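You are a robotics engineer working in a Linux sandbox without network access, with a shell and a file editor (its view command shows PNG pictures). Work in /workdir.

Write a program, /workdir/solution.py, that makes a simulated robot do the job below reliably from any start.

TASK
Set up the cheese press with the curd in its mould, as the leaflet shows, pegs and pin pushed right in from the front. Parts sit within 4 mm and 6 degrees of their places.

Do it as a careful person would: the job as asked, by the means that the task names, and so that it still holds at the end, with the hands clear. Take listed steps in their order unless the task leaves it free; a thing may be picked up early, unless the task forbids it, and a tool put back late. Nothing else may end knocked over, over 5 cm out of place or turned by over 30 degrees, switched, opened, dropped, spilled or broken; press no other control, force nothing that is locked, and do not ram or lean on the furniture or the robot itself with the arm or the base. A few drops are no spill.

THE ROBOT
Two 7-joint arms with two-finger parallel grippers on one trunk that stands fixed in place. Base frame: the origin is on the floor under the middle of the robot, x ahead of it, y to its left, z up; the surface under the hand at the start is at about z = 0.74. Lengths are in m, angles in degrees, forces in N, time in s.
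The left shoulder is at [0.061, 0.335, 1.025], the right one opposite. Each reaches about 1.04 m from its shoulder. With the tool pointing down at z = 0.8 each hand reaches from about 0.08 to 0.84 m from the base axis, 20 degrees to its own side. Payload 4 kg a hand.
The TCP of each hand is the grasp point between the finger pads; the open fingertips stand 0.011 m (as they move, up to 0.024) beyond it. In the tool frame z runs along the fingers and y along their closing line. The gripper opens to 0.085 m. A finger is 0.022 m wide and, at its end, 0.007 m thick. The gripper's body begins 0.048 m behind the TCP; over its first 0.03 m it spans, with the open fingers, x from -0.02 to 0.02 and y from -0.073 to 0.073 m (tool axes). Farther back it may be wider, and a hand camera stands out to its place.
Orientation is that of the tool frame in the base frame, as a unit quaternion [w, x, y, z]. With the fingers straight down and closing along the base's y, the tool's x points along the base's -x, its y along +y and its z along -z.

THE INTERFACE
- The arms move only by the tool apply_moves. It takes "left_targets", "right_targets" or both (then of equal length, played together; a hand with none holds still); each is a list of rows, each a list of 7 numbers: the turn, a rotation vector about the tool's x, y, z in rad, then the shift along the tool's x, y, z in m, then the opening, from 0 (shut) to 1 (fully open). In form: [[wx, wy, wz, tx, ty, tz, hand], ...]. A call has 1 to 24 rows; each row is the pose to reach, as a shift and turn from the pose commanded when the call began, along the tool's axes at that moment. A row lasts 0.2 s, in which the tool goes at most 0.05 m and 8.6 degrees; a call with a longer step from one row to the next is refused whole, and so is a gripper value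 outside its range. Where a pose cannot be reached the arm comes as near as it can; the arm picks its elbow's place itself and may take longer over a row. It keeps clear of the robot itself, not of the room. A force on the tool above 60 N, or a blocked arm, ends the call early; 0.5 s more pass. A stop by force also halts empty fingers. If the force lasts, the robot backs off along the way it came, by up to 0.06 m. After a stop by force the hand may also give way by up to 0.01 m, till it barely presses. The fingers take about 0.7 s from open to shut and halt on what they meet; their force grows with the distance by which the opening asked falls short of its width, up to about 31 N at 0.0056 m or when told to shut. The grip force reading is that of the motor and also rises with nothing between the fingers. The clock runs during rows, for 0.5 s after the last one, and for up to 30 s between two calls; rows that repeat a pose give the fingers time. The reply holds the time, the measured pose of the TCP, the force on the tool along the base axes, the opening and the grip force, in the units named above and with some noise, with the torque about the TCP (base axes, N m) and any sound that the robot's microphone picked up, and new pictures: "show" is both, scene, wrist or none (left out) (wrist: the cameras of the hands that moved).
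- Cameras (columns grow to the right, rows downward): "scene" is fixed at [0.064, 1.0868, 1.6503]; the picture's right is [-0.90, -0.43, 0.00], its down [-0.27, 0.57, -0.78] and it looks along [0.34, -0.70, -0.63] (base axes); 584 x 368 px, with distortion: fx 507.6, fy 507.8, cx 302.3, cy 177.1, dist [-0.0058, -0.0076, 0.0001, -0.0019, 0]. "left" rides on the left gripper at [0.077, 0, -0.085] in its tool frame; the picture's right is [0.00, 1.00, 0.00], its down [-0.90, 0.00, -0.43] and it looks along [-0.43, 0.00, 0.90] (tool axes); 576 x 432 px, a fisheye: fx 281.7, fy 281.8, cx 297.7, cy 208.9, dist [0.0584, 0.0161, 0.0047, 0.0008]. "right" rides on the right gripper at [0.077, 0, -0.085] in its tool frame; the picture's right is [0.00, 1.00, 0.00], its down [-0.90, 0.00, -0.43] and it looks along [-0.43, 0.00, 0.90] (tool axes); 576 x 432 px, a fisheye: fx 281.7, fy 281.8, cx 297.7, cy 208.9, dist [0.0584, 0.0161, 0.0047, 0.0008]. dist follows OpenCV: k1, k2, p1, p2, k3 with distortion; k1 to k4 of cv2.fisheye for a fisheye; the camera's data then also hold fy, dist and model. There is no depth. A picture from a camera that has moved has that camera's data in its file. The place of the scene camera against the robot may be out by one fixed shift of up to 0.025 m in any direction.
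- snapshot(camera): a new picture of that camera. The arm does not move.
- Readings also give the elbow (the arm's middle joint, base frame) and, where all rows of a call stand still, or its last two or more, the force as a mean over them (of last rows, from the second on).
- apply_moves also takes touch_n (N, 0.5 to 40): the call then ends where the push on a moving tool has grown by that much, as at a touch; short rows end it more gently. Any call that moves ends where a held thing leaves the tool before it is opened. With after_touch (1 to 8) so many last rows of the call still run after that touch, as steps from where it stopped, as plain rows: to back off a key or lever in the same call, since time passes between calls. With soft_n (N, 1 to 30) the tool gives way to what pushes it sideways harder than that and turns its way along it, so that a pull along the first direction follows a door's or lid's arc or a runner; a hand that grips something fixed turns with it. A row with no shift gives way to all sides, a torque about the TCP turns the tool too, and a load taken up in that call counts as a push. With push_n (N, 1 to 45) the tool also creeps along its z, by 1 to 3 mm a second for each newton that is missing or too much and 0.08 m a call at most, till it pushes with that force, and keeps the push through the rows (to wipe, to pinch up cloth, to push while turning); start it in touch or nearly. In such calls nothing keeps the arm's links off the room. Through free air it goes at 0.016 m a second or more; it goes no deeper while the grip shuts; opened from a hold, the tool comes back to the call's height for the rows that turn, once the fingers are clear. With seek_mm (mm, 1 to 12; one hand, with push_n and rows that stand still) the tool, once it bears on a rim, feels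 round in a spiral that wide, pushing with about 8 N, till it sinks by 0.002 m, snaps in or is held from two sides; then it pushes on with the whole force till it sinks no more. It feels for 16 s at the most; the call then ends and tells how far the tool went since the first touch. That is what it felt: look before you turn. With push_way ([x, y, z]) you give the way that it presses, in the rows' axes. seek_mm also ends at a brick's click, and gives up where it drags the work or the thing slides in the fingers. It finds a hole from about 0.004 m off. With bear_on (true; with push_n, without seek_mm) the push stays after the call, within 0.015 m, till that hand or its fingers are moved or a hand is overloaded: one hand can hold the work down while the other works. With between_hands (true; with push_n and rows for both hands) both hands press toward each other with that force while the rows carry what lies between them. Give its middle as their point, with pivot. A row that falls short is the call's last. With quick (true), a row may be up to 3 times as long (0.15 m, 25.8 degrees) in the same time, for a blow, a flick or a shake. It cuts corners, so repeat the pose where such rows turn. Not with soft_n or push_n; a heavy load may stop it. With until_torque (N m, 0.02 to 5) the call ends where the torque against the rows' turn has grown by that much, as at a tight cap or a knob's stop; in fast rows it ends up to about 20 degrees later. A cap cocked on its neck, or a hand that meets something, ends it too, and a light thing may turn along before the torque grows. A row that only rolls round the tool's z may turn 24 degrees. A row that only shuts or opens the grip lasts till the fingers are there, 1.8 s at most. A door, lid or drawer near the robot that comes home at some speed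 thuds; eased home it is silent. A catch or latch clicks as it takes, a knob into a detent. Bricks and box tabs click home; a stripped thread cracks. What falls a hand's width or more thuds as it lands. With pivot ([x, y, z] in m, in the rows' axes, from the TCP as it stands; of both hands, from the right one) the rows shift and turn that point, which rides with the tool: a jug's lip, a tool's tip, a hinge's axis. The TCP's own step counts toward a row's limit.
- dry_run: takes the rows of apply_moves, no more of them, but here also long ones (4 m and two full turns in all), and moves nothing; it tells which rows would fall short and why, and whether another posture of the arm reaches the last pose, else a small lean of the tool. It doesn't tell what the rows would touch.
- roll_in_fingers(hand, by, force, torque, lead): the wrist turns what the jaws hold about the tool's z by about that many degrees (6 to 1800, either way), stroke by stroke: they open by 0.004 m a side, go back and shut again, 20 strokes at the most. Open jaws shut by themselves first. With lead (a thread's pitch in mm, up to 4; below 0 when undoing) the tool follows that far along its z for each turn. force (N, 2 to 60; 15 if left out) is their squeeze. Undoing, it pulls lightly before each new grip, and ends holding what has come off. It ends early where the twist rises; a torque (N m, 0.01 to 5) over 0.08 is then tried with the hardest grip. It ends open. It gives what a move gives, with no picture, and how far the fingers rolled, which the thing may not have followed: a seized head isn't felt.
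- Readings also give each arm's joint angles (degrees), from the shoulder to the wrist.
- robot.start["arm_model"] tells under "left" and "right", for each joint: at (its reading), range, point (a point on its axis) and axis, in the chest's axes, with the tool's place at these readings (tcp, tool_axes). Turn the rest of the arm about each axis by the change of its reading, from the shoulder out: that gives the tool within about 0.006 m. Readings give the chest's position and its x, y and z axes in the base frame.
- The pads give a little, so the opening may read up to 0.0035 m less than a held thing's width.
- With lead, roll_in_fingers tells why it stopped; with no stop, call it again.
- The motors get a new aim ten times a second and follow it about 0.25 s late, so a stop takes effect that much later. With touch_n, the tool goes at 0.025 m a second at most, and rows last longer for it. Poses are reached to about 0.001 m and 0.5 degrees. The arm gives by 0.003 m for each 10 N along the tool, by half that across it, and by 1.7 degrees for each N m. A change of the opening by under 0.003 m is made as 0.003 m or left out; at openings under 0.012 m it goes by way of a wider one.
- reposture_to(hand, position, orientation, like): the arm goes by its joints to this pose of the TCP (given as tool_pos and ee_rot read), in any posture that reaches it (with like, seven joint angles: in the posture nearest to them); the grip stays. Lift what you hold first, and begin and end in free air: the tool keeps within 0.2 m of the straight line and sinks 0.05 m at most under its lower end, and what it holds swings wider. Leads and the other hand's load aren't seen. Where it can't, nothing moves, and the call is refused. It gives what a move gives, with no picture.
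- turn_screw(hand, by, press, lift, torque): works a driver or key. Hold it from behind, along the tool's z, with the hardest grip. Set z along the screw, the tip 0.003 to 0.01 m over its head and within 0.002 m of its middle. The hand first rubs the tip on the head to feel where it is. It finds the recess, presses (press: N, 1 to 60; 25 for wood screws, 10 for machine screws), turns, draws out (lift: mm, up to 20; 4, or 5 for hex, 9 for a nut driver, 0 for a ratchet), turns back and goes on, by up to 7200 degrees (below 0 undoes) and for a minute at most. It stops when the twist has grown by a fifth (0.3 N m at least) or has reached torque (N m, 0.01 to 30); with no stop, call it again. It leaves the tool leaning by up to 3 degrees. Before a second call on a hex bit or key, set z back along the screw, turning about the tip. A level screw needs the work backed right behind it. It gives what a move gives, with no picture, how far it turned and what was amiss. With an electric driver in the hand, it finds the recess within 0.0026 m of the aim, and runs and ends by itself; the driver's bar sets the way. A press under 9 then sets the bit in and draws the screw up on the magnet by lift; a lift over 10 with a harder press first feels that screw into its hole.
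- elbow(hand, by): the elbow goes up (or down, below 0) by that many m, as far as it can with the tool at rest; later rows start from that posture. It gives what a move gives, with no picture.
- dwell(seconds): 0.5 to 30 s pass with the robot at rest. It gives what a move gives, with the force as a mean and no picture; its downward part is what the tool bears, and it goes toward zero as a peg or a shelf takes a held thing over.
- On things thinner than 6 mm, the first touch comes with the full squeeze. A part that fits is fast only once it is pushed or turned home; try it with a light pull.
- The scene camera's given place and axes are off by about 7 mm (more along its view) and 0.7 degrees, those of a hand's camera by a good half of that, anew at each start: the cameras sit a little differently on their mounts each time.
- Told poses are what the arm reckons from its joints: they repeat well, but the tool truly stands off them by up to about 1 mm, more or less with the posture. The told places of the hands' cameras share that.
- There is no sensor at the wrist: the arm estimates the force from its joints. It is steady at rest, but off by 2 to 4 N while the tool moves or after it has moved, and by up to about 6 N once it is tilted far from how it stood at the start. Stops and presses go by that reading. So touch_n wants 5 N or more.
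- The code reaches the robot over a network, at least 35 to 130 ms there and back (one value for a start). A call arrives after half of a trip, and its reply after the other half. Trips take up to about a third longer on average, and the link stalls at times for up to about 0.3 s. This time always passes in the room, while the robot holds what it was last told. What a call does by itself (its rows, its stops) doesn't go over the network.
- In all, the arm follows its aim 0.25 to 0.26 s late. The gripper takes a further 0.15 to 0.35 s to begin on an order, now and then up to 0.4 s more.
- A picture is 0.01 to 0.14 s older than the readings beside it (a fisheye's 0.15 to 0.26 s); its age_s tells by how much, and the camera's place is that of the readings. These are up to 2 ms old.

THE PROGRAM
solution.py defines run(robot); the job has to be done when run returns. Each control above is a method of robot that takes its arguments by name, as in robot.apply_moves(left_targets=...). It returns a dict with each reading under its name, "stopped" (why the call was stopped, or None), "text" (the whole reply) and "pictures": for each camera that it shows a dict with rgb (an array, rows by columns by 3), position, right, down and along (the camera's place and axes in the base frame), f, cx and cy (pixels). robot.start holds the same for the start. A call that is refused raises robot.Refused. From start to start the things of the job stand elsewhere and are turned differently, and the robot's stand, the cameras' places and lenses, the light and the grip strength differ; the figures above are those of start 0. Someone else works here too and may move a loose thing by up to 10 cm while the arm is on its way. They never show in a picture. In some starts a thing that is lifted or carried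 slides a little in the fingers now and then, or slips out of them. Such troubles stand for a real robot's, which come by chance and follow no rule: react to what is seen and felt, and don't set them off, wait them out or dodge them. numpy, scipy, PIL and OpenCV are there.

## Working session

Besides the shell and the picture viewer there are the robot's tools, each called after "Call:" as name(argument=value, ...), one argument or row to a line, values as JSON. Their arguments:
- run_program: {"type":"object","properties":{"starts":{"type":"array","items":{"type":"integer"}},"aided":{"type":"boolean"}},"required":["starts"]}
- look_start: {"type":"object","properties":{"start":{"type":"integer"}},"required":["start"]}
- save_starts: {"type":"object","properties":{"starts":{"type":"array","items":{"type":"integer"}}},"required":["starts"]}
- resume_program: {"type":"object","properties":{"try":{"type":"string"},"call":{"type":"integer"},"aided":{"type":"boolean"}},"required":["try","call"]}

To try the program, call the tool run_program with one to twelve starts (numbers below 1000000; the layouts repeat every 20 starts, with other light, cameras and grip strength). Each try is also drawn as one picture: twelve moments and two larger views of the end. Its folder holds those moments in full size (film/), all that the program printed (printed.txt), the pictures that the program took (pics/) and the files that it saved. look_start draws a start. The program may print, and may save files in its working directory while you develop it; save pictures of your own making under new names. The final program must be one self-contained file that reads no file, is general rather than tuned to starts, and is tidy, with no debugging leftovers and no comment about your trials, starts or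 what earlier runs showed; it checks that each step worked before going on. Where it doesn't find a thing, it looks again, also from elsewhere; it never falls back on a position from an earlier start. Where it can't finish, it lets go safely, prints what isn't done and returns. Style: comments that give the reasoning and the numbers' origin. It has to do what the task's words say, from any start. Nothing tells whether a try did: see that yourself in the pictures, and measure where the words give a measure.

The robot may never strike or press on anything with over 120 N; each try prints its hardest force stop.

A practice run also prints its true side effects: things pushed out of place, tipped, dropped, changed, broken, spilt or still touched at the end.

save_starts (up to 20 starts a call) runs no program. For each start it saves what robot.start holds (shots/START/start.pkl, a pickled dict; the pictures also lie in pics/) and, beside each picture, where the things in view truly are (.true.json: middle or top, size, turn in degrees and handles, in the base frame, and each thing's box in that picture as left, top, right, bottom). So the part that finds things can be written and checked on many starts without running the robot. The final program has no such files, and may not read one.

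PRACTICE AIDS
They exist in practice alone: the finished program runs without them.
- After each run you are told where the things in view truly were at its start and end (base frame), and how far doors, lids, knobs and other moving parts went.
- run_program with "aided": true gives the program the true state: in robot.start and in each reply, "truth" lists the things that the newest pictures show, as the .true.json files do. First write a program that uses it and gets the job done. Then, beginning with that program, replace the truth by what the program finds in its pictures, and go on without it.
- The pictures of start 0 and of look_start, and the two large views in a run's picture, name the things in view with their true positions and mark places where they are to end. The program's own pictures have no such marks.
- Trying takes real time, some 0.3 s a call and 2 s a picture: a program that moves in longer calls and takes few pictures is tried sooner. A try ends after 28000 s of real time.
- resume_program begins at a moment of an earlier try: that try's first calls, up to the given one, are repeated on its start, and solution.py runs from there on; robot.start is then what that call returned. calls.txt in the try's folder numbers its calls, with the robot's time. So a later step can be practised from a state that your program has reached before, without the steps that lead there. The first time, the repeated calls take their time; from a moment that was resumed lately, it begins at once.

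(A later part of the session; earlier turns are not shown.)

```bash
cd /workdir && cat src/e_arm.py src/f_bench.py
```

```text
# ---------------------------------------------------------------- moving

class Trouble(Exception):
    """A step didn't go as planned; the message says how."""


class NoWay(Trouble):
    """No way was found to make a move; nothing has moved."""


UPPER_ARM, FOREARM, WRIST_TO_TCP = 0.4208, 0.3143, 0.3095      # from the robot's arm model


def swing_and_yaw(T):
    """A tool orientation as its lean from straight down (rotation vector) and its yaw."""
    swing = unit(np.cross(-UP, T[:3, 2])) * np.radians(angle_between(-UP, T[:3, 2]))
    return swing, heading((spin(-swing) @ T)[:3, 1]) - 90


def between(A, B, laps=0, step=0.04, turn_step=7.5, least=0):
    """Poses from A (left out) to B, in steps that one row may take. `laps` adds whole turns."""
    (swing_a, yaw_a), (swing_b, yaw_b) = swing_and_yaw(A), swing_and_yaw(B)
    yaw = (yaw_b - yaw_a + 180) % 360 - 180 + 360 * laps
    angle = abs(yaw) + np.degrees(length(swing_b - swing_a))
    n = int(max(gap(A, B)[0] / step, angle / turn_step, least)) + 1
    return [shift(*(A + s * (B - A))[:3, 3]) @ spin(swing_a + s * (swing_b - swing_a))
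            @ turn("z", yaw_a + s * yaw) @ DOWN for s in np.arange(1, n + 1) / n]


class Arm:
    """One arm: its reach, its latest readings and the calls that move it."""

    def __init__(self, robot, side):
        self.robot, self.side = robot, side
        self.sign = 1 if side == "left" else -1
        self.shoulder = np.add(robot.start["chest position"], robot.start["arm_model"][side]["point"][1])
        self.hand, self.mount = Body(), Body(T=MOUNT)
        self.held = self.grasp = None
        self.read(robot.start)
        self.aim, self.opening = self.hand.T, self.width

    def read(self, reply):
        w, x, y, z = reply[self.side + "_ee_rot"]
        self.hand.T = shift(*reply[self.side + "_tool_pos"]) @ spin(Rotation.from_quat([x, y, z, w]).as_rotvec())
        self.width = reply[self.side + "_grip_width"] / MM
        self.force = np.array(reply[self.side + "_force"])
        self.last_joint = self.sign * reply[self.side + "_joint angles"][6]
        self.reply = reply

    def posture(self, T):
        """Elbow, wrist, their span from the shoulder and the three wrist angles, with the elbow up."""
        wrist = T[:3, 3] - WRIST_TO_TCP * T[:3, 2]
        span = length(wrist - self.shoulder)
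        line = (wrist - self.shoulder) / span
        up = unit(UP - line * line[2])
        along = (UPPER_ARM ** 2 - FOREARM ** 2 + span ** 2) / (2 * span)
        elbow = self.shoulder + along * line + np.sqrt(max(UPPER_ARM ** 2 - along ** 2, 0)) * up
        hinge = unit(np.cross(wrist - elbow, T[:3, 2]))
        roll = np.degrees(np.arctan2(-hinge @ T[:3, 0], -hinge @ T[:3, 1]))
        return elbow, wrist, span, angle_between(np.cross(up, line), hinge), angle_between(wrist - elbow, T[:3, 2]), roll

    def strain(self, T):
        """0 for a pose well inside the joints' ranges, 1 at the usable limit, more beyond."""
        _, _, span, sideways, bend, roll = self.posture(T)
        # The limits: a span of 0.243 to 0.735 m, 117 degrees of bend, 175 of roll.
        # Near no bend the wrist is singular.
        return max(0, (span - 0.64) / 0.086, (0.32 - span) / 0.06, (bend - 95) / 18, (30 - bend) / 20,
                   (sideways - 90) / 40, (abs(roll) - 140) / 29)

    def can_follow(self, poses):
        """Whether a path stays in reach, and the last joint never has to pass its end."""
        rolls = [self.last_joint]
        for T in [self.aim] + poses:
            _, _, span, _, bend, roll = self.posture(T)
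            rolls.append(rolls[-1] + (roll - rolls[-1] + 180) % 360 - 180)
            if T is not self.aim and (not 0.25 < span < 0.731 or not 6 < bend < 116):
                return False
        return max(map(abs, rolls[2:])) < max(176, abs(rolls[1]) + 8) and abs(rolls[-1]) < 176

    def rows(self, poses):
        rows, last = [], np.zeros(3)
        for T in poses:
            six = twist(inv(self.aim) @ T)
            # Past half a turn, the rotation vector has to keep growing instead of flipping over.
            last = min(six[3:], six[3:] - 2 * np.pi * unit(six[3:]), key=lambda v: length(v - last))
            rows.append([*map(float, last), *map(float, six[:3]), min(self.opening / OPEN, 1.0)])
        return rows

    def robot_agrees(self, poses):
        """Asks the robot, which also knows where its own body and its other arm are."""
        picked = [poses[int(k)] for k in np.unique(np.linspace(0, len(poses) - 1, 24).round())]
        try:
            return "fall short" not in self.robot.dry_run(**{self.side + "_targets": self.rows(picked)})["text"]
        except self.robot.Refused:
            return False

    def follow(self, poses, **options):
        """Runs through the poses; returns why the robot stopped, or None."""
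        while poses:
            # A row's turn is given from the call's start and has to stay under half a turn.
            chunk, poses = poses[:22], poses[22:]
            self.read(self.robot.apply_moves(**{self.side + "_targets": self.rows(chunk)}, **options))
            stopped = self.reply["stopped"]
            distance, angle = gap(self.hand.T, chunk[-1])
            if not stopped and (distance > 0.012 or angle > 4):
                stopped = "the arm fell short"
            self.aim = self.hand.T if stopped else chunk[-1]
            if stopped:
                return stopped
        return None

    def move(self, T, step=0.02, **options):
        return self.follow(between(self.aim, T, step=step, turn_step=5), **options)

    def set_fingers(self, opening):
        self.opening = float(np.clip(opening, 0, OPEN))
        self.follow([self.aim] * 2)

    def look(self):
        """A picture, taken once the arm has settled: it is up to 0.26 s older than the readings."""
        self.follow([self.aim] * 3, show="wrist")
        view = View(self.reply["pictures"][self.side], self)
        self.aim = self.hand.T = view.tool           # later moves count from where the hand really is
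        return view


# ---------------------------------------------------------------- keeping clear

TIGHT, ROOMY = 6 * MM, 20 * MM                 # the least gap allowed, and the gap kept when passing
ROBOT_X = 0.15                                 # the arms' columns and the mast end about here


class Room:
    """What a moving hand could run into, as a cloud of points."""

    def __init__(self, bodies):
        self.points = np.vstack([carry(b.world, b.shape.skin) for b in bodies])

    def gap(self, shape, T, table=True):
        corners = carry(T, shape.corners)
        low, high = corners.min(axis=0), corners.max(axis=0)
        near = self.points[within(self.points, low - ROOMY, high + ROOMY)]
        least = shape.distances(carry(inv(T), near), ROOMY).min(initial=ROOMY)
        return min(least, max(low[2] - TABLE_Z, 0)) if table else least

    def round_hand(self, T, opening, held=None):
        """The gap round a hand. Fingertips and the held part are known exactly, so they count 5 mm more."""
        tips, rest = hand_shapes(round(opening))
        gaps = [self.gap(tips, T, table=False) + 5 * MM, self.gap(rest, T)]
        if held:
            gaps += [self.gap(held.shape, T @ held.T) + 5 * MM,
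                     carry(T @ held.T, held.shape.corners)[:, 0].min() - ROBOT_X]
        return min(gaps)


def moved(T, vector):
    return shift(*vector) @ T


def routes(arm, A, B):
    """Paths from A to B, the direct ones first: up, across and down, turning either way round."""
    def raised(T, height):
        T = moved(T, UP * max(height - T[2, 3], 0))
        _, wrist, span, *_ = arm.posture(T)
        inward = unit((arm.shoulder - wrist) * (1, 1, 0))
        return moved(T, 1.2 * inward * max(span - 0.725, 0))       # draw in where the arm is too short

    step = 0.03 if arm.held else 0.04
    for bulge in (0, 0.6):
        for height in [0, *np.arange(max(A[2, 3], B[2, 3]), 1.2, 0.03)]:
            A2, B2 = (raised(A, height), raised(B, height)) if height else (A, B)
            # A bulge leads through the middle of the arm's space.
            aside = bulge * ((0.45, 0.25 * arm.sign, 1.15) - (A2 + B2)[:3, 3] / 2)
            for laps in (0, 1, -1):
                across = between(A2, B2, laps, step / (1 + bulge), least=int(length(aside) * 160))
                across = [moved(T, aside * np.sin(np.pi * (k + 1) / len(across))) for k, T in enumerate(across)]
                # The arm lags behind its aim; a repeated pose keeps it from cutting the corner.
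                yield between(A, A2, 0, step) + [A2] + across + [B2] + between(B2, B, 0, step)


def viewpoint(target, distance, yaw, tilt):
    """The tool pose that shows `target` in the upper part of the picture, clear of the fingers."""
    T = turn("z", yaw) @ turn("y", tilt) @ DOWN
    sight = T @ MOUNT @ turn("x", 12)
    return moved(T, np.asarray(target) - sight[:3, 3] - distance * sight[:3, 2])


# ---------------------------------------------------------------- the workplace

# Large and distinct things are sought first; what is found is masked out for the rest.
SEARCH_ORDER = [FRAME, LEAFLET, LEVER, BAR, LINER, CUP, FOLLOWER, CURD, SAUCER, MOULD, LARGE, PAN,
                PLUNGER, SMALL, PIN, *PEGS]
# Spots (x, y), with the hand's yaw and tilt, that cover the left half of the table; mirrored for the right.
STATIONS = (0.40, 0.44, 70, 10), (0.52, 0.08, 90, 22), (0.66, 0.2, 180, 25), (0.54, 0.3, 270, 2)
SECOND_STATIONS = (0.33, 0.15, 40, 5), (0.62, 0.48, 150, 20), (0.36, 0.35, 220, 10), (0.6, 0.0, 300, -5)


class Bench:
    """The two arms, and where everything is believed to be."""

    def __init__(self, robot):
        self.arms = [Arm(robot, side) for side in HANDS]
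        self.things = {}
        self.first_views = [View(robot.start["pictures"][arm.side], arm) for arm in self.arms]

    def other(self, arm):
        return self.arms[arm is self.arms[0]]

    def bodies(self, *but):
        return [b for b in self.things.values() if b not in but]

    def room(self, arm, *but, alone=False):
        """Everything in the way of an arm; `alone` leaves out the other hand, which will make way."""
        other = self.other(arm)
        hand = [Body(shape, parent=other.hand) for shape in hand_shapes(round(other.width))]
        bodies = self.bodies(arm.held, *but) + ([] if alone else hand)
        return Room(bodies or [Body(PADS)])

    def travel(self, arm, goal):
        """Moves through free air by the first route that is in reach and clear of everything."""
        room, start = self.room(arm), arm.aim
        opening = max(arm.width, arm.opening)
        floor = min(TIGHT, *(room.round_hand(T, opening, arm.held) for T in (start, goal))) - 0.5 * MM

        def clear(T):
            # Straight above either end a narrow gap will do; further out it has to be wide.
            away = min(length((T - end)[:2, 3]) + gap(T, end)[1] * 1.5 * MM for end in (start, goal))
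            return room.round_hand(T, opening, arm.held) >= min(floor + 0.3 * away, ROOMY)

        asked = 0
        for poses in routes(arm, start, goal):
            if asked < 8 and arm.can_follow(poses) and all(map(clear, poses)):
                asked += 1
                if len(poses) < 8 or arm.robot_agrees(poses):
                    stopped = arm.follow(poses)
                    if stopped:
                        raise Trouble(f"the {arm.side} arm was stopped on its way: {stopped}")
                    return
        raise NoWay(f"the {arm.side} arm has no clear way")

    def park(self, arm):
        """Takes an arm aside, above the table's near corner."""
        home = shift(0.36, 0.52 * arm.sign, 1.12) @ turn("z", 180) @ DOWN
        if gap(arm.aim, home)[0] > 0.01:
            self.travel(arm, home)

    def look_round(self, stations):
        views = []
        for arm in self.arms[::-1]:
            self.park(self.other(arm))
            for x, y, yaw, tilt in stations:
                try:
                    self.travel(arm, viewpoint((x, y * arm.sign, TABLE_Z), 0.43, yaw * arm.sign, tilt))
                    views.append(arm.look())
                except NoWay:
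                    continue
        return views

    def calibrate(self, views):
        """Finds how the cameras really sit: by the open pads, which are fixed to the hand, and by
        the frame, which has to stay in one place as the hands turn round it."""
        frame, sightings = self.things.get(FRAME), []
        for arm in self.arms:
            own, pads = [v for v in views if v.hand is arm.hand], Body(PADS, parent=arm.hand)
            if not frame:
                arm.mount.T = MOUNT
                lock_on(own, pads, spread_in(MOUNT, np.eye(4), spread(13, 13, 20)))
                arm.mount.T, pads.T = inv(pads.T) @ MOUNT, np.eye(4)
            sightings += [(v, b) for v in own for b in (pads, frame) if b]
        loose = {arm.mount: spread(4, 4, 6, 0.5, 0.5, 0.5) for arm in self.arms}
        priors = dict.fromkeys(loose, MOUNT)
        fit(sightings, {**loose, frame: on_table(frame, 10, 3, 0.3)} if frame else loose, priors=priors)

    def survey(self):
        """Finds everything on the table, looking again from elsewhere for what is missing."""
        views = self.first_views + self.look_round(STATIONS)
        self.calibrate(views)
        for stations in (SECOND_STATIONS, STATIONS, None):
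            for kind in SEARCH_ORDER:
                body = kind not in self.things and find(views, kind, self.bodies())
                if body:
                    self.things[kind] = body
                    if kind is FRAME:
                        self.calibrate(views)
            missing = [kind.name for kind in SEARCH_ORDER if kind not in self.things and kind is not SAUCER]
            if not missing or not stations:
                break
            print("Looking again for:", ", ".join(missing))
            views = views[-8:] + self.look_round(stations)
        if FRAME not in self.things:
            raise Trouble("the frame is nowhere to be seen")
```

```bash
cd /workdir && cat src/g_plan.py src/h_skill.py src/i_run.py; cat hooks/log.py
```

```text
# ---------------------------------------------------------------- choosing hand and grasp

class Place:
    """Where a part is to go: a pose on another body, or on the table."""

    def __init__(self, kind, on, T, way=(0, 0, -1), travel=25, drop=0.0):
        self.on, self.T, self.travel, self.drop = on, T, travel * MM, drop * MM
        self.own_way = np.array(way, float)
        self.alike = kind.alike

    @property
    def world(self):
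        return self.on.world @ self.T if self.on else self.T

    @property
    def way(self):
        return self.world[:3, :3] @ self.own_way if self.on else -UP

    def tool(self, held, back):
        """The tool pose at which a held part is `back` short of its place."""
        return moved(self.world @ inv(held.T), -self.way * back)

    def tool_poses(self, in_part):
        """The tool poses at which a part that is held by `in_part` may be let go."""
        return [moved(self.world @ s @ in_part, -self.way * self.drop) for s in self.alike]


def approach_opening(width):
    return min(width + 16, OPEN)


def release_opening(width):
    return min(width + 9, OPEN)


def hover_height(body, T):
    """How far above a grasp the fingertips clear the part, with a good view of it."""
    tips = carry(T, hand_shapes(round(OPEN))[0].corners)
    skin = carry(body.world, body.shape.skin)
    top = skin[length(skin[:, :2] - T[:2, 3]) < 0.07, 2].max()
    return max(top - tips[:, 2].min() + 25 * MM, 45 * MM)


def easiest(arm, room, poses, back, opening, steepest=65):
    """The cost and the pose of the easiest of several tool poses. The hand comes from above to
    the pose shifted by `back`, then goes straight in. Cost is strain plus lack of room."""
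    rated = []
    for T in poses:
        strain = max(arm.strain(T), arm.strain(moved(T, back)))
        if strain < 1 and angle_between(T[:3, 2], -UP) < steepest:
            rated.append((3 * strain ** 2 + gap(arm.aim, T)[1] / 500, T))
    best = np.inf, None
    path = ([back * s for s in np.linspace(0, 1, int(length(back) / 0.018) + 2)]
            + [back + UP * h for h in (0.025, 0.05, 0.08, 0.12, 0.16)])
    for cost, T in sorted(rated, key=lambda r: r[0]):
        crowding = 0
        for offset in path:
            if cost + crowding >= best[0]:
                break
            space = room.round_hand(moved(T, offset), opening)
            crowding = max(crowding, 2.5 * ((ROOMY - space) / (ROOMY - TIGHT)) ** 2 if space >= TIGHT else np.inf)
        if cost + crowding < best[0]:
            best = cost + crowding, T
    return best


def easiest_pick(arm, room, body, grasp):
    poses = [body.world @ s @ grasp.T for s in body.kind.alike]
    return easiest(arm, room, poses, UP * hover_height(body, poses[0]), approach_opening(grasp.width))


def easiest_put(arm, room, place, in_part, width):
    return easiest(arm, room, place.tool_poses(in_part), -place.way * (place.travel - place.drop),
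                   release_opening(width))


# ---------------------------------------------------------------- taking and putting

TOUCH = 7.0            # N: the force reading wanders by up to 4 N while the arm moves


class Fitter(Bench):
    """Takes parts and puts them in place, looking before and after each move that matters."""

    def look(self, arm):
        return arm.look()

    def matches(self, views, body):
        return support(views, body, self.bodies(body)) > SURE

    def track(self, views, body):
        """Brings the pose of a thing on the table up to date; False if it is no longer about there."""
        others, before = self.bodies(body), body.T
        if refit(views, body, on_table(body, 2, 2, 0.7), on_table(body, 8, 10), others) > SURE:
            return True
        body.T = before
        middle = carry(before, body.shape.middle)[:2]
        found = find(views[-1:], body.kind, others, np.array([middle - 0.14, middle + 0.14]))
        if found:
            body.T = found.T
        return bool(found)

    def take(self, arm, body, grasp):
        """Grips a part and lifts it."""
        self.park(self.other(arm))
        arm.set_fingers(approach_opening(grasp.width))
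        for _ in range(4):
            _, T = easiest_pick(arm, self.room(arm, body), body, grasp)
            if T is None:
                raise NoWay(f"the {arm.side} hand can't get at the {body.kind.name}")
            in_part, lift = inv(body.world) @ T, UP * hover_height(body, T)
            self.travel(arm, moved(T, lift))
            views = [self.look(arm)]
            if not self.track(views, body):
                raise Trouble(f"the {body.kind.name} is no longer where it was")
            if gap(T, body.world @ in_part)[0] > 0.008:
                continue
            arm.move(moved(body.world @ in_part, lift))
            stopped = arm.move(body.world @ in_part, 0.004, touch_n=TOUCH)
            views.append(self.look(arm))
            if not stopped:
                fit([(v, body) for v in views], {body: on_table(body, 1.5, 1.5, 0.7)}, self.bodies(body), (3, 2, 2))
                if self.matches(views[1:], body):
                    break
            arm.move(moved(arm.aim, lift))
        else:
            raise Trouble(f"the fingers didn't get round the {body.kind.name}")
        arm.move(body.world @ in_part)
        self.grip(arm, body, grasp, in_part)
        arm.move(moved(arm.aim, lift), 0.008)
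        self.check_hold(arm, self.look(arm))

    def grip(self, arm, body, grasp, in_part):
        if body.kind is CURD:
            # It pushes back by 0.65 N for each mm under 50.5. It needs 2 N to be carried and
            # keeps a dent from 7 N on; the fingers end up to 1.5 mm off the opening asked.
            arm.set_fingers(57)
            arm.set_fingers(48.5)
            body.shape = curd_shape(arm.width)
        else:
            arm.set_fingers(grasp.width - 8)           # 5.6 mm short gives the full force
            if not -5 < arm.width - grasp.width < 3:
                width = arm.width
                arm.set_fingers(approach_opening(grasp.width))
                raise Trouble(f"the fingers closed to {width:.0f} mm on the {body.kind.name}")
        # The pads centre and square the part; along them it stays where it was.
        error = twist(inv(body.world @ in_part) @ arm.hand.T) * (1, 0, 1, 0, 1, 0)
        body.T, body.parent = inv(grasp.T @ untwist(error)), arm.hand
        arm.held, arm.grasp = body, grasp

    def check_hold(self, arm, view):
        body = arm.held
        before = body.T
        others, down = self.bodies(body), -arm.hand.T[2, :3] * (1, 0, 1)
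        rated = []
        for slide in (0, 2, 4, 6, 9, 12):
            body.T = moved(before, down * slide * MM)
            doubt = spread(0.5, 0.2, 0.5, 0.3, 0.7, 0.3) if not slide else spread(0.7, 0.2, 1, 0.3, 2, 0.3)
            fit([(view, body)], {body: spread_in(np.eye(4), body.T, doubt)}, others, (4, 3, 2, 2))
            rated.append((support([view], body, others) - 0.08 * (slide > 0), body.T))
        score, body.T = max(rated, key=lambda r: r[0])
        off = twist(inv(before) @ body.T) * [1e3, 1e3, 1e3, 57.3, 57.3, 57.3]
        if score < 0.5 or abs(off).max() > 0.6:
            print("  held", np.round(off, 1), round(score, 2))
        if score < 0.3:
            raise Trouble(f"the {body.kind.name} isn't in the hand")

    def refit_press(self, view, on):
        """Refits the frame, and the part on it that takes the next one, as this picture shows them."""
        frame = self.things[FRAME]
        frame.T = shift(*frame.T[:2, 3], TABLE_Z) @ turn("z", heading(frame.T[:3, 0]))
        refit([view], frame, spread(1, 1, 0.7, 0.03, 0.03, 0.08), spread(6, 6, 0, 0, 0, 3), self.bodies(frame))
        if on is not frame:
            fit([(view, on)], {on: spread(0.7, 0.7, 0.3, 0.2, 0.2, 0 if on.kind.round else 0.5)}, self.bodies(on), (3, 2, 2))

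    def bring(self, arm, place):
        """Carries the held part to the start of its way in, and lines it up there by sight."""
        body = arm.held
        _, T = easiest_put(arm, self.room(arm), place, inv(body.T), arm.grasp.width)
        if T is None:
            raise NoWay(f"the {arm.side} hand can't bring the {body.kind.name} to its place")
        place.T = place.T @ inv(place.world) @ moved(T @ body.T, place.way * place.drop)
        self.travel(arm, place.tool(body, place.travel))
        self.line_up(arm, place, place.travel)

    def line_up(self, arm, place, back):
        for _ in range(3):
            view = self.look(arm)
            self.check_hold(arm, view)
            if place.on:
                self.refit_press(view, place.on)
            T = place.tool(arm.held, back)
            off = gap(arm.aim, T)[0]
            arm.move(T)
            if off < 1.2 * MM:
                break

    def insert(self, arm, place):
        body = arm.held
        stopped = arm.move(place.tool(body, place.drop - (0 if place.drop else 1.5 * MM)), 0.002, touch_n=TOUCH)
        short = (place.tool(body, place.drop) - arm.hand.T)[:3, 3] @ place.way
        print(f"  {body.kind.name}: short {short / MM:.1f} {stopped and 'touch'} {arm.force}")
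        if stopped and "left the tool" in stopped:
            return
        self.check_hold(arm, self.look(arm))
        if short > 4 * MM:
            raise Trouble(f"the {body.kind.name} stuck {short / MM:.0f} mm short of its place")

    def let_go(self, arm, place):
        body = arm.held
        arm.set_fingers(release_opening(arm.grasp.width))
        body.shape, body.T, body.parent, arm.held = body.kind.shape, place.T, place.on, None
        arm.move(moved(arm.aim, -place.way * (place.travel - place.drop)), 0.008)
        view = self.look(arm)
        if place.on:
            self.refit_press(view, place.on)
        fit([(view, body)], {body: spread(1.5, 1.5, 1.5, 1, 1, 0 if body.kind.round else 1)}, self.bodies(body))
        print("  off its seat by", np.round(twist(inv(place.T) @ body.T) * [1e3, 1e3, 1e3, 57.3, 57.3, 57.3], 1),
              round(support([view], body, self.bodies(body)), 2))

    def place_of(self, kind):
        on = next(b for k, b in self.things.items() if k.name == kind.on)
        return Place(kind, on, kind.seat, kind.way, kind.travel, kind.drop)

    def choose(self, body, place):
        """The hand and the grasp with which a part is easiest to take and to put."""
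        room, options = self.room(self.arms[0], body, alone=True), []
        for arm, grasp in itertools.product(self.arms, body.kind.grasps):
            cost = grasp.cost + easiest_pick(arm, room, body, grasp)[0]
            if cost < np.inf:
                options.append((cost + easiest_put(arm, room, place, grasp.T, grasp.width)[0], arm, grasp))
        return min(options, key=lambda o: o[0], default=(np.inf, None, None))

    def pass_plunger(self, body, place):
        room = self.room(self.arms[0], body, alone=True)
        options = []
        for giver in self.arms:
            taker = self.other(giver)
            pick, shaft = min(((g.cost + easiest_pick(giver, room, body, g)[0], g) for g in SHAFT_GRASPS),
                              key=lambda o: o[0])
            put, head = min(((g.cost + easiest_put(taker, room, place, g.T, g.width)[0], g) for g in PLUNGER.grasps),
                            key=lambda o: o[0])
            options.append((pick + put, giver, shaft, head))
        cost, giver, shaft, head = min(options, key=lambda o: o[0])
        taker = self.other(giver)
        self.take(giver, body, shaft)
        # The plunger lies level between the hands, its head toward the taker.
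        meeting = shift(0.44, 0, 1.14) @ turn("x", 90 * giver.sign) @ at(z=-41)
        _, T = easiest(giver, self.room(giver), [meeting @ s @ inv(body.T) for s in ROUND], UP * 0, shaft.width, 120)
        self.travel(giver, T)
        self.check_hold(giver, self.look(giver))
        taker.set_fingers(approach_opening(head.width))
        away = body.world[:3, 2] * 0.06
        _, T = easiest(taker, self.room(taker, body, alone=True), [body.world @ s @ head.T for s in ROUND], away,
                       head.width, 120)
        in_part = inv(body.world) @ T
        self.travel(taker, moved(T, away))
        body.attach(None)
        views = []
        for back in (0, 0):
            views.append(self.look(taker))
            others = self.bodies(body) + self.look(giver).fingers
            lock_on(views, body, spread(2, 2, 2), others)
            fit([(v, body) for v in views], {body: spread(2, 2, 2, 1, 1, 0)}, others, (4, 3, 2, 2))
            if len(views) == 1:
                taker.move(moved(body.world @ in_part, away))
            taker.move(body.world @ in_part, 0.004, touch_n=TOUCH)
        self.grip(taker, body, head, in_part)
        giver.set_fingers(40)
        giver.held = None
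        giver.move(moved(giver.aim, -away), 0.008)
        self.park(giver)
        return taker

    def fit_part(self, kind):
        body, place = self.things[kind], self.place_of(kind)
        if kind is PLUNGER:
            arm = self.pass_plunger(body, place)
        else:
            cost, arm, grasp = self.choose(body, place)
            if cost == np.inf:
                raise NoWay(f"no hand can take the {kind.name} to its place")
            print(f"{kind.name}: {arm.side} {kind.grasps.index(grasp)} {cost:.1f}")
            self.take(arm, body, grasp)
        self.bring(arm, place)
        self.insert(arm, place)
        self.let_go(arm, place)


def run(robot):
    fitter = Fitter(robot)
    fitter.survey()
    for kind in STEPS:
        fitter.fit_part(kind)
    for arm in fitter.arms:
        fitter.park(arm)


# ======================= development hook: logging and checkpoints
import pickle, time, traceback, base64, zlib
np.set_printoptions(precision=1, suppress=True, linewidth=200)
_ALL = {k.name: k for k in [FRAME, SAUCER, LEAFLET] + STEPS}
_LOG, _CALLS, _T0 = [], [0], time.time()


def _state(f):
    def pname(p):
        return None if p is None else p.kind.name if p.kind else next(a.side for a in f.arms if a.hand is p)
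    return dict(things={k.name: (b.T.copy(), pname(b.parent)) for k, b in f.things.items()},
                arms={a.side: dict(mount=a.mount.T.copy(), hand=a.hand.T.copy(), aim=a.aim.copy(), opening=a.opening,
                                   width=a.width, held=a.held and a.held.kind.name,
                                   grasp=a.grasp and dict(a.grasp.__dict__)) for a in f.arms})


def _restore(f, s):
    f.things = {_ALL[n]: Body(_ALL[n].shape, T, None, _ALL[n]) for n, (T, p) in s['things'].items()}
    hands = {a.side: a.hand for a in f.arms}
    for n, (T, p) in s['things'].items():
        f.things[_ALL[n]].parent = hands.get(p) or (f.things[_ALL[p]] if p else None)
    for a in f.arms:
        d = s['arms'][a.side]
        a.mount.T, a.hand.T, a.aim, a.opening, a.width = d['mount'], d['hand'], d['aim'], d['opening'], d['width']
        a.held = d['held'] and f.things[_ALL[d['held']]]
        if d['grasp']:
            a.grasp = Grasp.__new__(Grasp); a.grasp.__dict__.update(d['grasp'])


class _Robot:
    def __init__(self, robot, start):
        self._r, self.start, self.Refused = robot, start, robot.Refused
        self.trace = open('trace.txt', 'w')

    def __getattr__(self, name):
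        def call(**kw):
            _CALLS[0] += 1
            r = getattr(self._r, name)(**kw)
            side = 'left' if 'left_targets' in kw else 'right' if 'right_targets' in kw else kw.get('hand')
            if name == 'dry_run':
                if 'fall short' in r['text']:
                    print(_CALLS[0], 'dry', r['text'][:300], file=self.trace)
            elif side:
                rows = kw.get(side + '_targets', [[0] * 7])
                who = '<'.join(fr.name for fr in traceback.extract_stack()[-3:-7:-1])
                print(_CALLS[0], f"t={r['time_s']:.0f}", side[0], who, len(rows), np.array(rows[-1][3:6]) * 1e3,
                      {k: v for k, v in kw.items() if 'targets' not in k} or '', 'pos', np.array(r[side + '_tool_pos']) * 1e3, 'F', r[side + '_force'],
                      'w', round(r[side + '_grip_width'] * 1e3, 1), 'g', r[side + '_grasp_force'], r['stopped'] or '',
                      [l for l in r['text'].splitlines() if 'sound' in l.lower() or 'hear' in l.lower()] or '', file=self.trace, flush=True)
            return r
        return call


_FITTER = []
_init, _armlook = Fitter.__init__, Arm.look


def _finit(self, robot):
    _init(self, robot); _FITTER.append(self)


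def _look(arm):
    f = _FITTER[0]
    if _LOG and 'after' not in _LOG[-1]:
        _LOG[-1]['after'] = _state(f)
    view = _armlook(arm)
    pic = dict(arm.reply['pictures'][arm.side]); pic['rgb'] = cv2.imencode('.png', np.asarray(pic['rgb']))[1]
    _LOG.append(dict(call=_CALLS[0], side=arm.side, pic=pic, before=_state(f), who='<'.join(fr.name for fr in traceback.extract_stack()[-2:-6:-1] if fr.name != 'look'),
                     step=_STEP[0], reply={k: v for k, v in arm.reply.items() if k != 'pictures'}))
    return view


_follow = Arm.follow


def _afollow(arm, poses, **o):
    if _LOG and 'after' not in _LOG[-1]:
        _LOG[-1]['after'] = _state(_FITTER[0])
    return _follow(arm, poses, **o)


_STEP, _MARKS, _fit_part = ['survey'], {}, Fitter.fit_part


def _fit(self, kind, *a):
    _STEP[0] = kind.name
    _MARKS.setdefault(kind.name, (_CALLS[0], _state(self)))
    print(f'[{kind.name} call {_CALLS[0]} {time.time() - _T0:.0f}s]')
    return _fit_part(self, kind, *a)


Fitter.__init__, Arm.look, Arm.follow, Fitter.fit_part = _finit, _look, _afollow, _fit
_run = run
RESUME = None


def run(robot):
    start = dict(robot.start)
    if RESUME:
        first, _CALLS[0], name, state = pickle.loads(zlib.decompress(base64.b64decode(RESUME)))
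        start = {**first, **start, 'pictures': {s: dict(p, rgb=np.zeros((432, 576, 3), np.uint8)) for s, p in first['pictures'].items()}}
        Fitter.survey = lambda self: _restore(self, state)
        del STEPS[:[k.name for k in STEPS].index(name)]
    try:
        _run(_Robot(robot, start))
    except SystemExit:
        pass
    except Exception:
        print(" < ".join(f"{f.name}:{f.lineno}" for f in traceback.extract_tb(__import__("sys").exc_info()[2])[::-1]))
        print(traceback.format_exc().splitlines()[-1])
    finally:
        if _LOG and 'after' not in _LOG[-1]:
            _LOG[-1]['after'] = _state(_FITTER[0])
        start['pictures'] = {s: dict(p, rgb=cv2.imencode('.png', np.asarray(p['rgb']))[1]) for s, p in start['pictures'].items() if s != 'scene'}
        pickle.dump(dict(start=start, log=_LOG, marks=_MARKS, end=_state(_FITTER[0])), open('log.pkl', 'wb'))
        print(f'[end call {_CALLS[0]} {time.time() - _T0:.0f}s]')
```

View /workdir/start0/pics/000_scene.png

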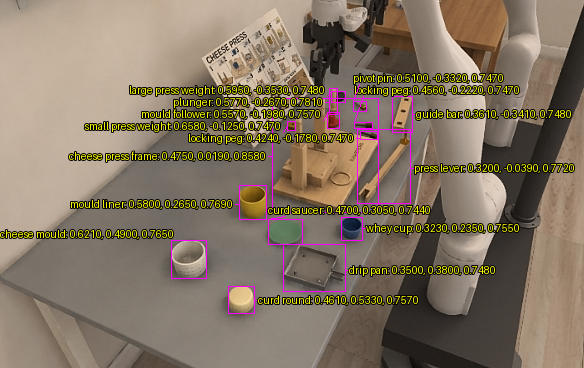

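```bash
cd /workdir && ls; ls tmp | head -100; cat tmp/t8.py; cat lg.py; cat tmp/s1.py; cat tmp/n1.py; cat ed.py; cat mkresume.py
```

```text
base0.py
build.py
bundle.py
dev.py
ed.py
fit1.py
fit2.py
fit3.py
fit4.py
fit5.py
fit6.py
hooks
lg.py
mkresume.py
montage.py
off.py
pics
runs
sheet.py
shots
solution.py
src
start0
tmp
a.png
b.png
b1.py
b2.py
b3.py
cal7.pkl
fits.pkl
frame.pkl
frame2.pkl
framep.pkl
m.png
m2.png
n1.py
o1.txt
o2.txt
p1.py
prof
prog.py
s1.py
t1.py
t10.py
t11.py
t12.py
t2.py
t3.py
t4.py
t5.py
t6.py
t7.py
t8.py
t9.py
world0.pkl
world1.pkl
world10.pkl
world11.pkl
world12.pkl
world13.pkl
world14.pkl
world15.pkl
world16.pkl
world17.pkl
world18.pkl
world19.pkl
world2.pkl
world3.pkl
world4.pkl
world5.pkl
world6.pkl
world7.pkl
world8.pkl
world9.pkl
from off import *
from prog import *
def bench_for(n):
    L=pickle.load(open(survey_file(n),'rb')); st=dict(L[0][2],pictures={s:p for s,p,_ in L[:2]})
    b=Bench(types.SimpleNamespace(start=st)); mounts,bs=pickle.load(open(f'tmp/world{n}.pkl','rb'))
    for k,T in bs: b.things[KINDS[k]]=Body(KINDS[k].shape,T,None,KINDS[k])
    for a in b.arms: a.aim=shift(0.36,0.52*a.sign,1.12)@turn('z',180)@DOWN
    return b
if __name__=='__main__':
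  for n in map(int,sys.argv[1:]):
    b=bench_for(n); line=f'{n:2d}'; t0=time.time()
    for kind in STEPS:
        body=b.things[kind]; place=Place(kind,b.things[KINDS[kind.on]],kind.seat,kind.way,kind.travel,kind.drop)
        room=b.room(b.arms[0],body,alone=True); best=(np.inf,); bp=bq=(np.inf,)
        for i,g in enumerate(kind.grasps):
            for a in b.arms:
                p=easiest_pick(a,room,body,g if kind is not PLUNGER else SHAFT_GRASPS[min(i,2)])[0]; q=easiest_put(a,room,place,g.T,g.width)[0]
                best=min(best,(p+q+g.cost,a.side[0],i)); bp=min(bp,(p+g.cost,a.side[0],i)); bq=min(bq,(q+g.cost,a.side[0],i))
        f=lambda x: f"{x[1]}{x[2]}:{x[0]:.1f}" if np.isfinite(x[0]) else 'XX'
        line+=f" {kind.name.split()[-1][:4] if kind not in(LARGE,SMALL) else kind.name[:3]} "+(f(best) if best[0]<5 and kind is not PLUNGER else f"[{f(best)} {f(bp)}>{f(bq)}]")
        body.T,body.parent=place.T,place.on
    print(line,f'{time.time()-t0:.0f}s',flush=True)
"""python3 lg.py RUN [idx ...] [-s scale] [-b] : list looks or draw overlays (after state; -b before) to tmp/a.png"""
from off import *
from prog import *
ALL={k.name:k for k in [FRAME,SAUCER,LEAFLET]+STEPS}
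def folder(r): return sorted(glob.glob(f'/workdir/runs/{r}*'))[0] if not str(r).startswith('/') else r
def load_log(r):
    D=pickle.load(open(folder(r)+'/log.pkl','rb'))
    for p in list(D['start']['pictures'].values())+[e['pic'] for e in D['log']]: p['rgb']=cv2.imdecode(p['rgb'],1)
    return D
def restore(f,s):
    f.things={ALL[n]:Body(ALL[n].shape,T.copy(),None,ALL[n]) for n,(T,p) in s['things'].items()}
    hands={a.side:a.hand for a in f.arms}
    for n,(T,p) in s['things'].items(): f.things[ALL[n]].parent=hands.get(p) or (f.things[ALL[p]] if p else None)
    for a in f.arms:
        d=s['arms'][a.side]; a.mount.T,a.hand.T,a.aim,a.opening,a.width=d['mount'],d['hand'],d['aim'],d['opening'],d['width']
        a.held=d['held'] and f.things[ALL[d['held']]]
        if d['held']=='curd': a.held.shape=curd_shape(a.width)
        if d['grasp']: a.grasp=Grasp.__new__(Grasp); a.grasp.__dict__.update(d['grasp'])
def fitter(D): return Fitter(types.SimpleNamespace(start=D['start']))
def view_of(f,e):
    a=f.arms[e['side']=='right']; keep=a.hand.T,a.width; a.read(e['reply']); v=View(e['pic'],a); a.hand.T,a.width=keep; return v
def at_look(D,i,when='before'):
    f=fitter(D); e=D['log'][i]; restore(f,e[when]); return f,f.arms[e['side']=='right'],view_of(f,e)
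if __name__=='__main__':
    args=sys.argv[1:]; scale=1; when='after'; crop=None; raw=False
    if '-s' in args: k=args.index('-s'); scale=float(args[k+1]); del args[k:k+2]
    if '-c' in args: k=args.index('-c'); crop=list(map(int,args[k+1].split(','))); del args[k:k+2]
    if '-b' in args: args.remove('-b'); when='before'
    if '-r' in args: args.remove('-r'); raw=True
    D=load_log(args[0])
    if len(args)==1:
        last=None
        for i,e in enumerate(D['log']):
            if e['step']!=last: print(f"\n{e['step']}:",end=' '); last=e['step']
            print(f"{i}{e['side'][0]}@{e['call']}:{e['who'].split('<')[0]}",end=' ')
        print()
    else:
        ims=[]
        for i in map(int,args[1:]):
            f,a,v=at_look(D,i,when); bs=f.bodies()
            im=overlay(v,[] if raw else bs,bs,scale,[(0,0,255) if b is a.held else (0,255,0) for b in bs])
            if crop: im=im[int(crop[1]*scale):int(crop[3]*scale),int(crop[0]*scale):int(crop[2]*scale)].copy()
            cv2.putText(im,f"{i} {D['log'][i]['who'].split('<')[0]}",(4,14),0,0.5,(255,255,0),1); ims.append(im)
        grid(ims,max(1,min(len(ims),int(1800/ims[0].shape[1]))),'/workdir/tmp/a.png')
def residuals(v,bodies,others,scale=2,gain=6,reach=3):
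    im=(np.clip(cv2.resize(v.rgb[:,:,::-1],None,fx=scale,fy=scale,interpolation=cv2.INTER_CUBIC)/255.,0,1)**0.7*255).astype(np.uint8)
    for b in bodies:
        _,uv,n=v.edges_of(b,others)
        if not len(uv): continue
        off,con=v.search(uv,n,reach)
        for p,d,o,c in zip(uv,n,off,con):
            q=(p+0.5)*scale-0.5; col=(0,255,0) if c>6 else (0,200,255) if c>3 else (255,0,0)
            cv2.circle(im,tuple(np.round(q).astype(int)),1,col,-1)
            if c>3: cv2.line(im,tuple(np.round(q).astype(int)),tuple(np.round(q+d*o*scale*gain).astype(int)),(0,0,255),1)
    return im
from lg import *
import time
rng=np.random.default_rng(0)
for run,i0,idx in (('029',8,(9,10)),('031_start5',17,(18,19,20,21)),('031_start5',25,(26,))):
    D=load_log(run); f0,a0,v0=at_look(D,i0,'after'); T0=a0.held.T; print(run,a0.held.kind.name,'ref support',round(support([v0],a0.held,f0.bodies(a0.held)),2))
    for i in idx:
        f,a,v=at_look(D,i,'before'); b=a.held; out=[]
        for k in range(60):
            b.T=T0@untwist(spread_in(np.eye(4),T0,spread(8,0,8,2,6,0))@rng.uniform(-1,1,6))
            fit([(v,b)],{b:spread_in(np.eye(4),T0,spread(3,0.3,3,2,4,0.5))},[],(7,5,4,3,2,2,2))
            c=carry(inv(T0),[0,0,0.012]); d=b.T@inv(T0)
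            out.append((support([v],b,[]),*(carry(b.T,c)-[0,0,0.012])*1e3,*np.degrees(twist(d)[3:])))
        print(i,np.round(sorted(out,reverse=True)[:3],2).tolist())
from lg import *
D=load_log('031_start4'); f=fitter(D); restore(f,D['end']); a=f.arms[0]; a.read(D['log'][-1]['reply'])
print(a.reply['left_joint angles'], a.reply['right_joint angles'], a.posture(a.aim)[2:], a.strain(a.aim))
room=f.room(a); goal=shift(0.36,0.52,1.12)@turn("z",180)@DOWN
print([round(room.round_hand(moved(a.aim,UP*h),62)*1e3) for h in np.arange(0,0.3,0.02)])
print([round(a.posture(moved(a.aim,UP*h))[4]) for h in np.arange(0,0.3,0.02)])
for k,p in enumerate(routes(a,a.aim,goal)):
    if k<12: print(k,len(p),a.can_follow(p),min(round(room.round_hand(T,62)*1e3) for T in p),np.round([[min(a.posture(T)[i] for T in p),max(a.posture(T)[i] for T in p)] for i in (2,4)],2).tolist())
D=load_log('020')
for i in (0,8): print(D['log'][i]['reply']['left_joint angles'])
def sub(path, old, new, count=1):
    path='/workdir/src/'+next(f for f in __import__('os').listdir('/workdir/src') if f.startswith(path)) if '/' not in path else path
    s=open(path).read(); assert old in s, (path, old); open(path,'w').write(s.replace(old,new,count))
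"""python3 mkresume.py RUN 'step name' [hook ...] : builds solution.py to go on from that step of a logged run"""
import sys,pickle,glob,zlib,base64,os
run=sorted(glob.glob(f'/workdir/runs/{sys.argv[1]}*'))[0]; D=pickle.load(open(run+'/log.pkl','rb'))
name=next(k for k in D['marks'] if k.startswith(sys.argv[2])); call,state=D['marks'][name]
first=dict(D['start'],pictures={s:dict(p,rgb=0) for s,p in D['start']['pictures'].items()})
open('/workdir/hooks/resume.py','w').write(f"\nRESUME = {base64.b64encode(zlib.compress(pickle.dumps((first,call,name,state)))).decode()!r}\n")
os.system('python3 build.py hooks/log.py hooks/resume.py '+' '.join(sys.argv[3:])); print(os.path.basename(run),'call',call)
```

```bash
cd /workdir && export OMP_NUM_THREADS=1 OPENBLAS_NUM_THREADS=1 && cp -r src tmp/src_ctx4 && cat build.py off.py | head -80; PYTHONPATH=$PYTHONPATH:/workdir python3 tmp/n1.py 2>&1 | head -3; grep -h "grip<take" runs/029*/trace.txt runs/031*/trace.txt | awk '{for(i=1;i<=NF;i++) if($i=="w") printf "%s/%s ", $(i+1), $(i+3)}'; ls runs | tail -12
```

```text
"""python3 build.py [hook.py ...] [-o out]: concatenates src/*.py (and dev hooks) into solution.py"""
import glob, sys
args=sys.argv[1:]; out='solution.py'
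if '-o' in args: k=args.index('-o'); out=args[k+1]; del args[k:k+2]
text=''.join(open(f).read() for f in sorted(glob.glob('/workdir/src/*.py'))+args)
compile(text,out,'exec'); open('/workdir/'+out,'w').write(text); print(out,len(text.splitlines()),'lines')
"""offline access to saved views"""
import pickle,glob,re,types,sys,time
import numpy as np, cv2
np.set_printoptions(precision=4,suppress=True,linewidth=200)
def source():
    return ''.join(open(f).read() for f in sorted(glob.glob('/workdir/src/*.py')))
open('/workdir/tmp/prog.py','w').write(source()); sys.path.insert(0,'/workdir/tmp')
import prog as P
def survey_file(n):
    return sorted(glob.glob(f'/workdir/runs/0*_start{n}/survey.pkl'))[-1]
def load(n):
    L=pickle.load(open(survey_file(n) if isinstance(n,int) else n,'rb'))
    robot=types.SimpleNamespace(start=L[0][2])
    arms={s:P.Arm(robot,s) for s in P.HANDS}; views=[]; truth={}
    for s,p,r in L:
        arms[s].read(r); views.append(P.View(p,arms[s]))
        for t in r.get('truth',[]): truth[(t['name'],tuple(t['centre']))]=t
    return arms,views,list(truth.values())
def grid(ims,cols,out):
    ims=list(ims)
    while len(ims)%cols: ims.append(np.zeros_like(ims[0]))
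    cv2.imwrite(out,np.vstack([np.hstack(ims[r:r+cols]) for r in range(0,len(ims),cols)]))
def overlay(view,bodies,others=(),scale=2,cols=None):
    im=cv2.resize(view.rgb[:,:,::-1],None,fx=scale,fy=scale,interpolation=cv2.INTER_CUBIC)
    for k,b in enumerate(bodies):
        _,uv,_=view.edges_of(b,others)
        for p in (uv+0.5)*scale-0.5: cv2.circle(im,(int(round(p[0])),int(round(p[1]))),0 if scale<3 else 1,cols[k] if cols else (0,255,0),-1)
    return im
NAMES={'cheese press frame':'frame','whey cup':'whey cup','drip pan':'drip pan','cheese mould':'mould','mould liner':'liner','curd round':'curd','mould follower':'follower','guide bar':'guide bar','locking peg':'left peg','plunger':'plunger','press lever':'lever','pivot pin':'pivot pin','large press weight':'large weight','small press weight':'small weight','curd saucer':'saucer','leaflet':'leaflet'}
KINDS={k.name:k for k in [P.FRAME,P.SAUCER,P.LEAFLET]+P.STEPS}
def true_pose(t):
    n=NAMES[t['name']]; x,y,z=t['centre']; T=P.shift(x,y,t['foot_top_z'][0])@P.turn('z',t['yaw'])
    if n=='drip pan': T=T@P.at(y=14.5)
    if n=='lever': T=T@P.at(x=-139.5)
    if n=='guide bar': T=T@P.at(z=8)
    if n=='left peg': T=T@P.turn('z',90)@P.at(-8.5,0,6.8)
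    if n=='pivot pin': T=T@P.turn('z',90)@P.at(-9.2,0,6.6)
    if n=='plunger': T=T@P.at(z=82)@P.turn('x',180)
    if n=='leaflet': T=T@P.at(y=-96.5)
    return KINDS[n],T
[64.6, 52.3, 40.5, 62.2, -13.4, 76.5, -95.5] [-7.7, 5.5, 28.4, 87.7, -2.9, 87.4, 36.2] (np.float64(0.6379367615173723), np.float64(17.37289808476928), np.float64(77.65630900635338), np.float64(-115.19067099764017)) 0
[20, 20, 20, 20, 20, 20, 20, 20, 20, 20, 20, 20, 20, 20, 20]
[78, 80, 83, 86, 89, 92, 96, 99, 103, 107, 112, 119, 128, 129, 130]
57.1/0.1 48.7/1.2 26.9/30.6 34.1/31.1 13.9/22.6 49.9/19.5 50.4/18.6 2.9/26.3 75.1/20.8 66.7/18.3 56.9/0.1 49.7/1.7 51.6/28.0 2.7/24.2 74.0/19.8 023_start0
024_start0
025_start0
026_start0
027_start0
028_start0
029_start0
030_start0
031_start1
031_start4
031_start5
032_start0
```

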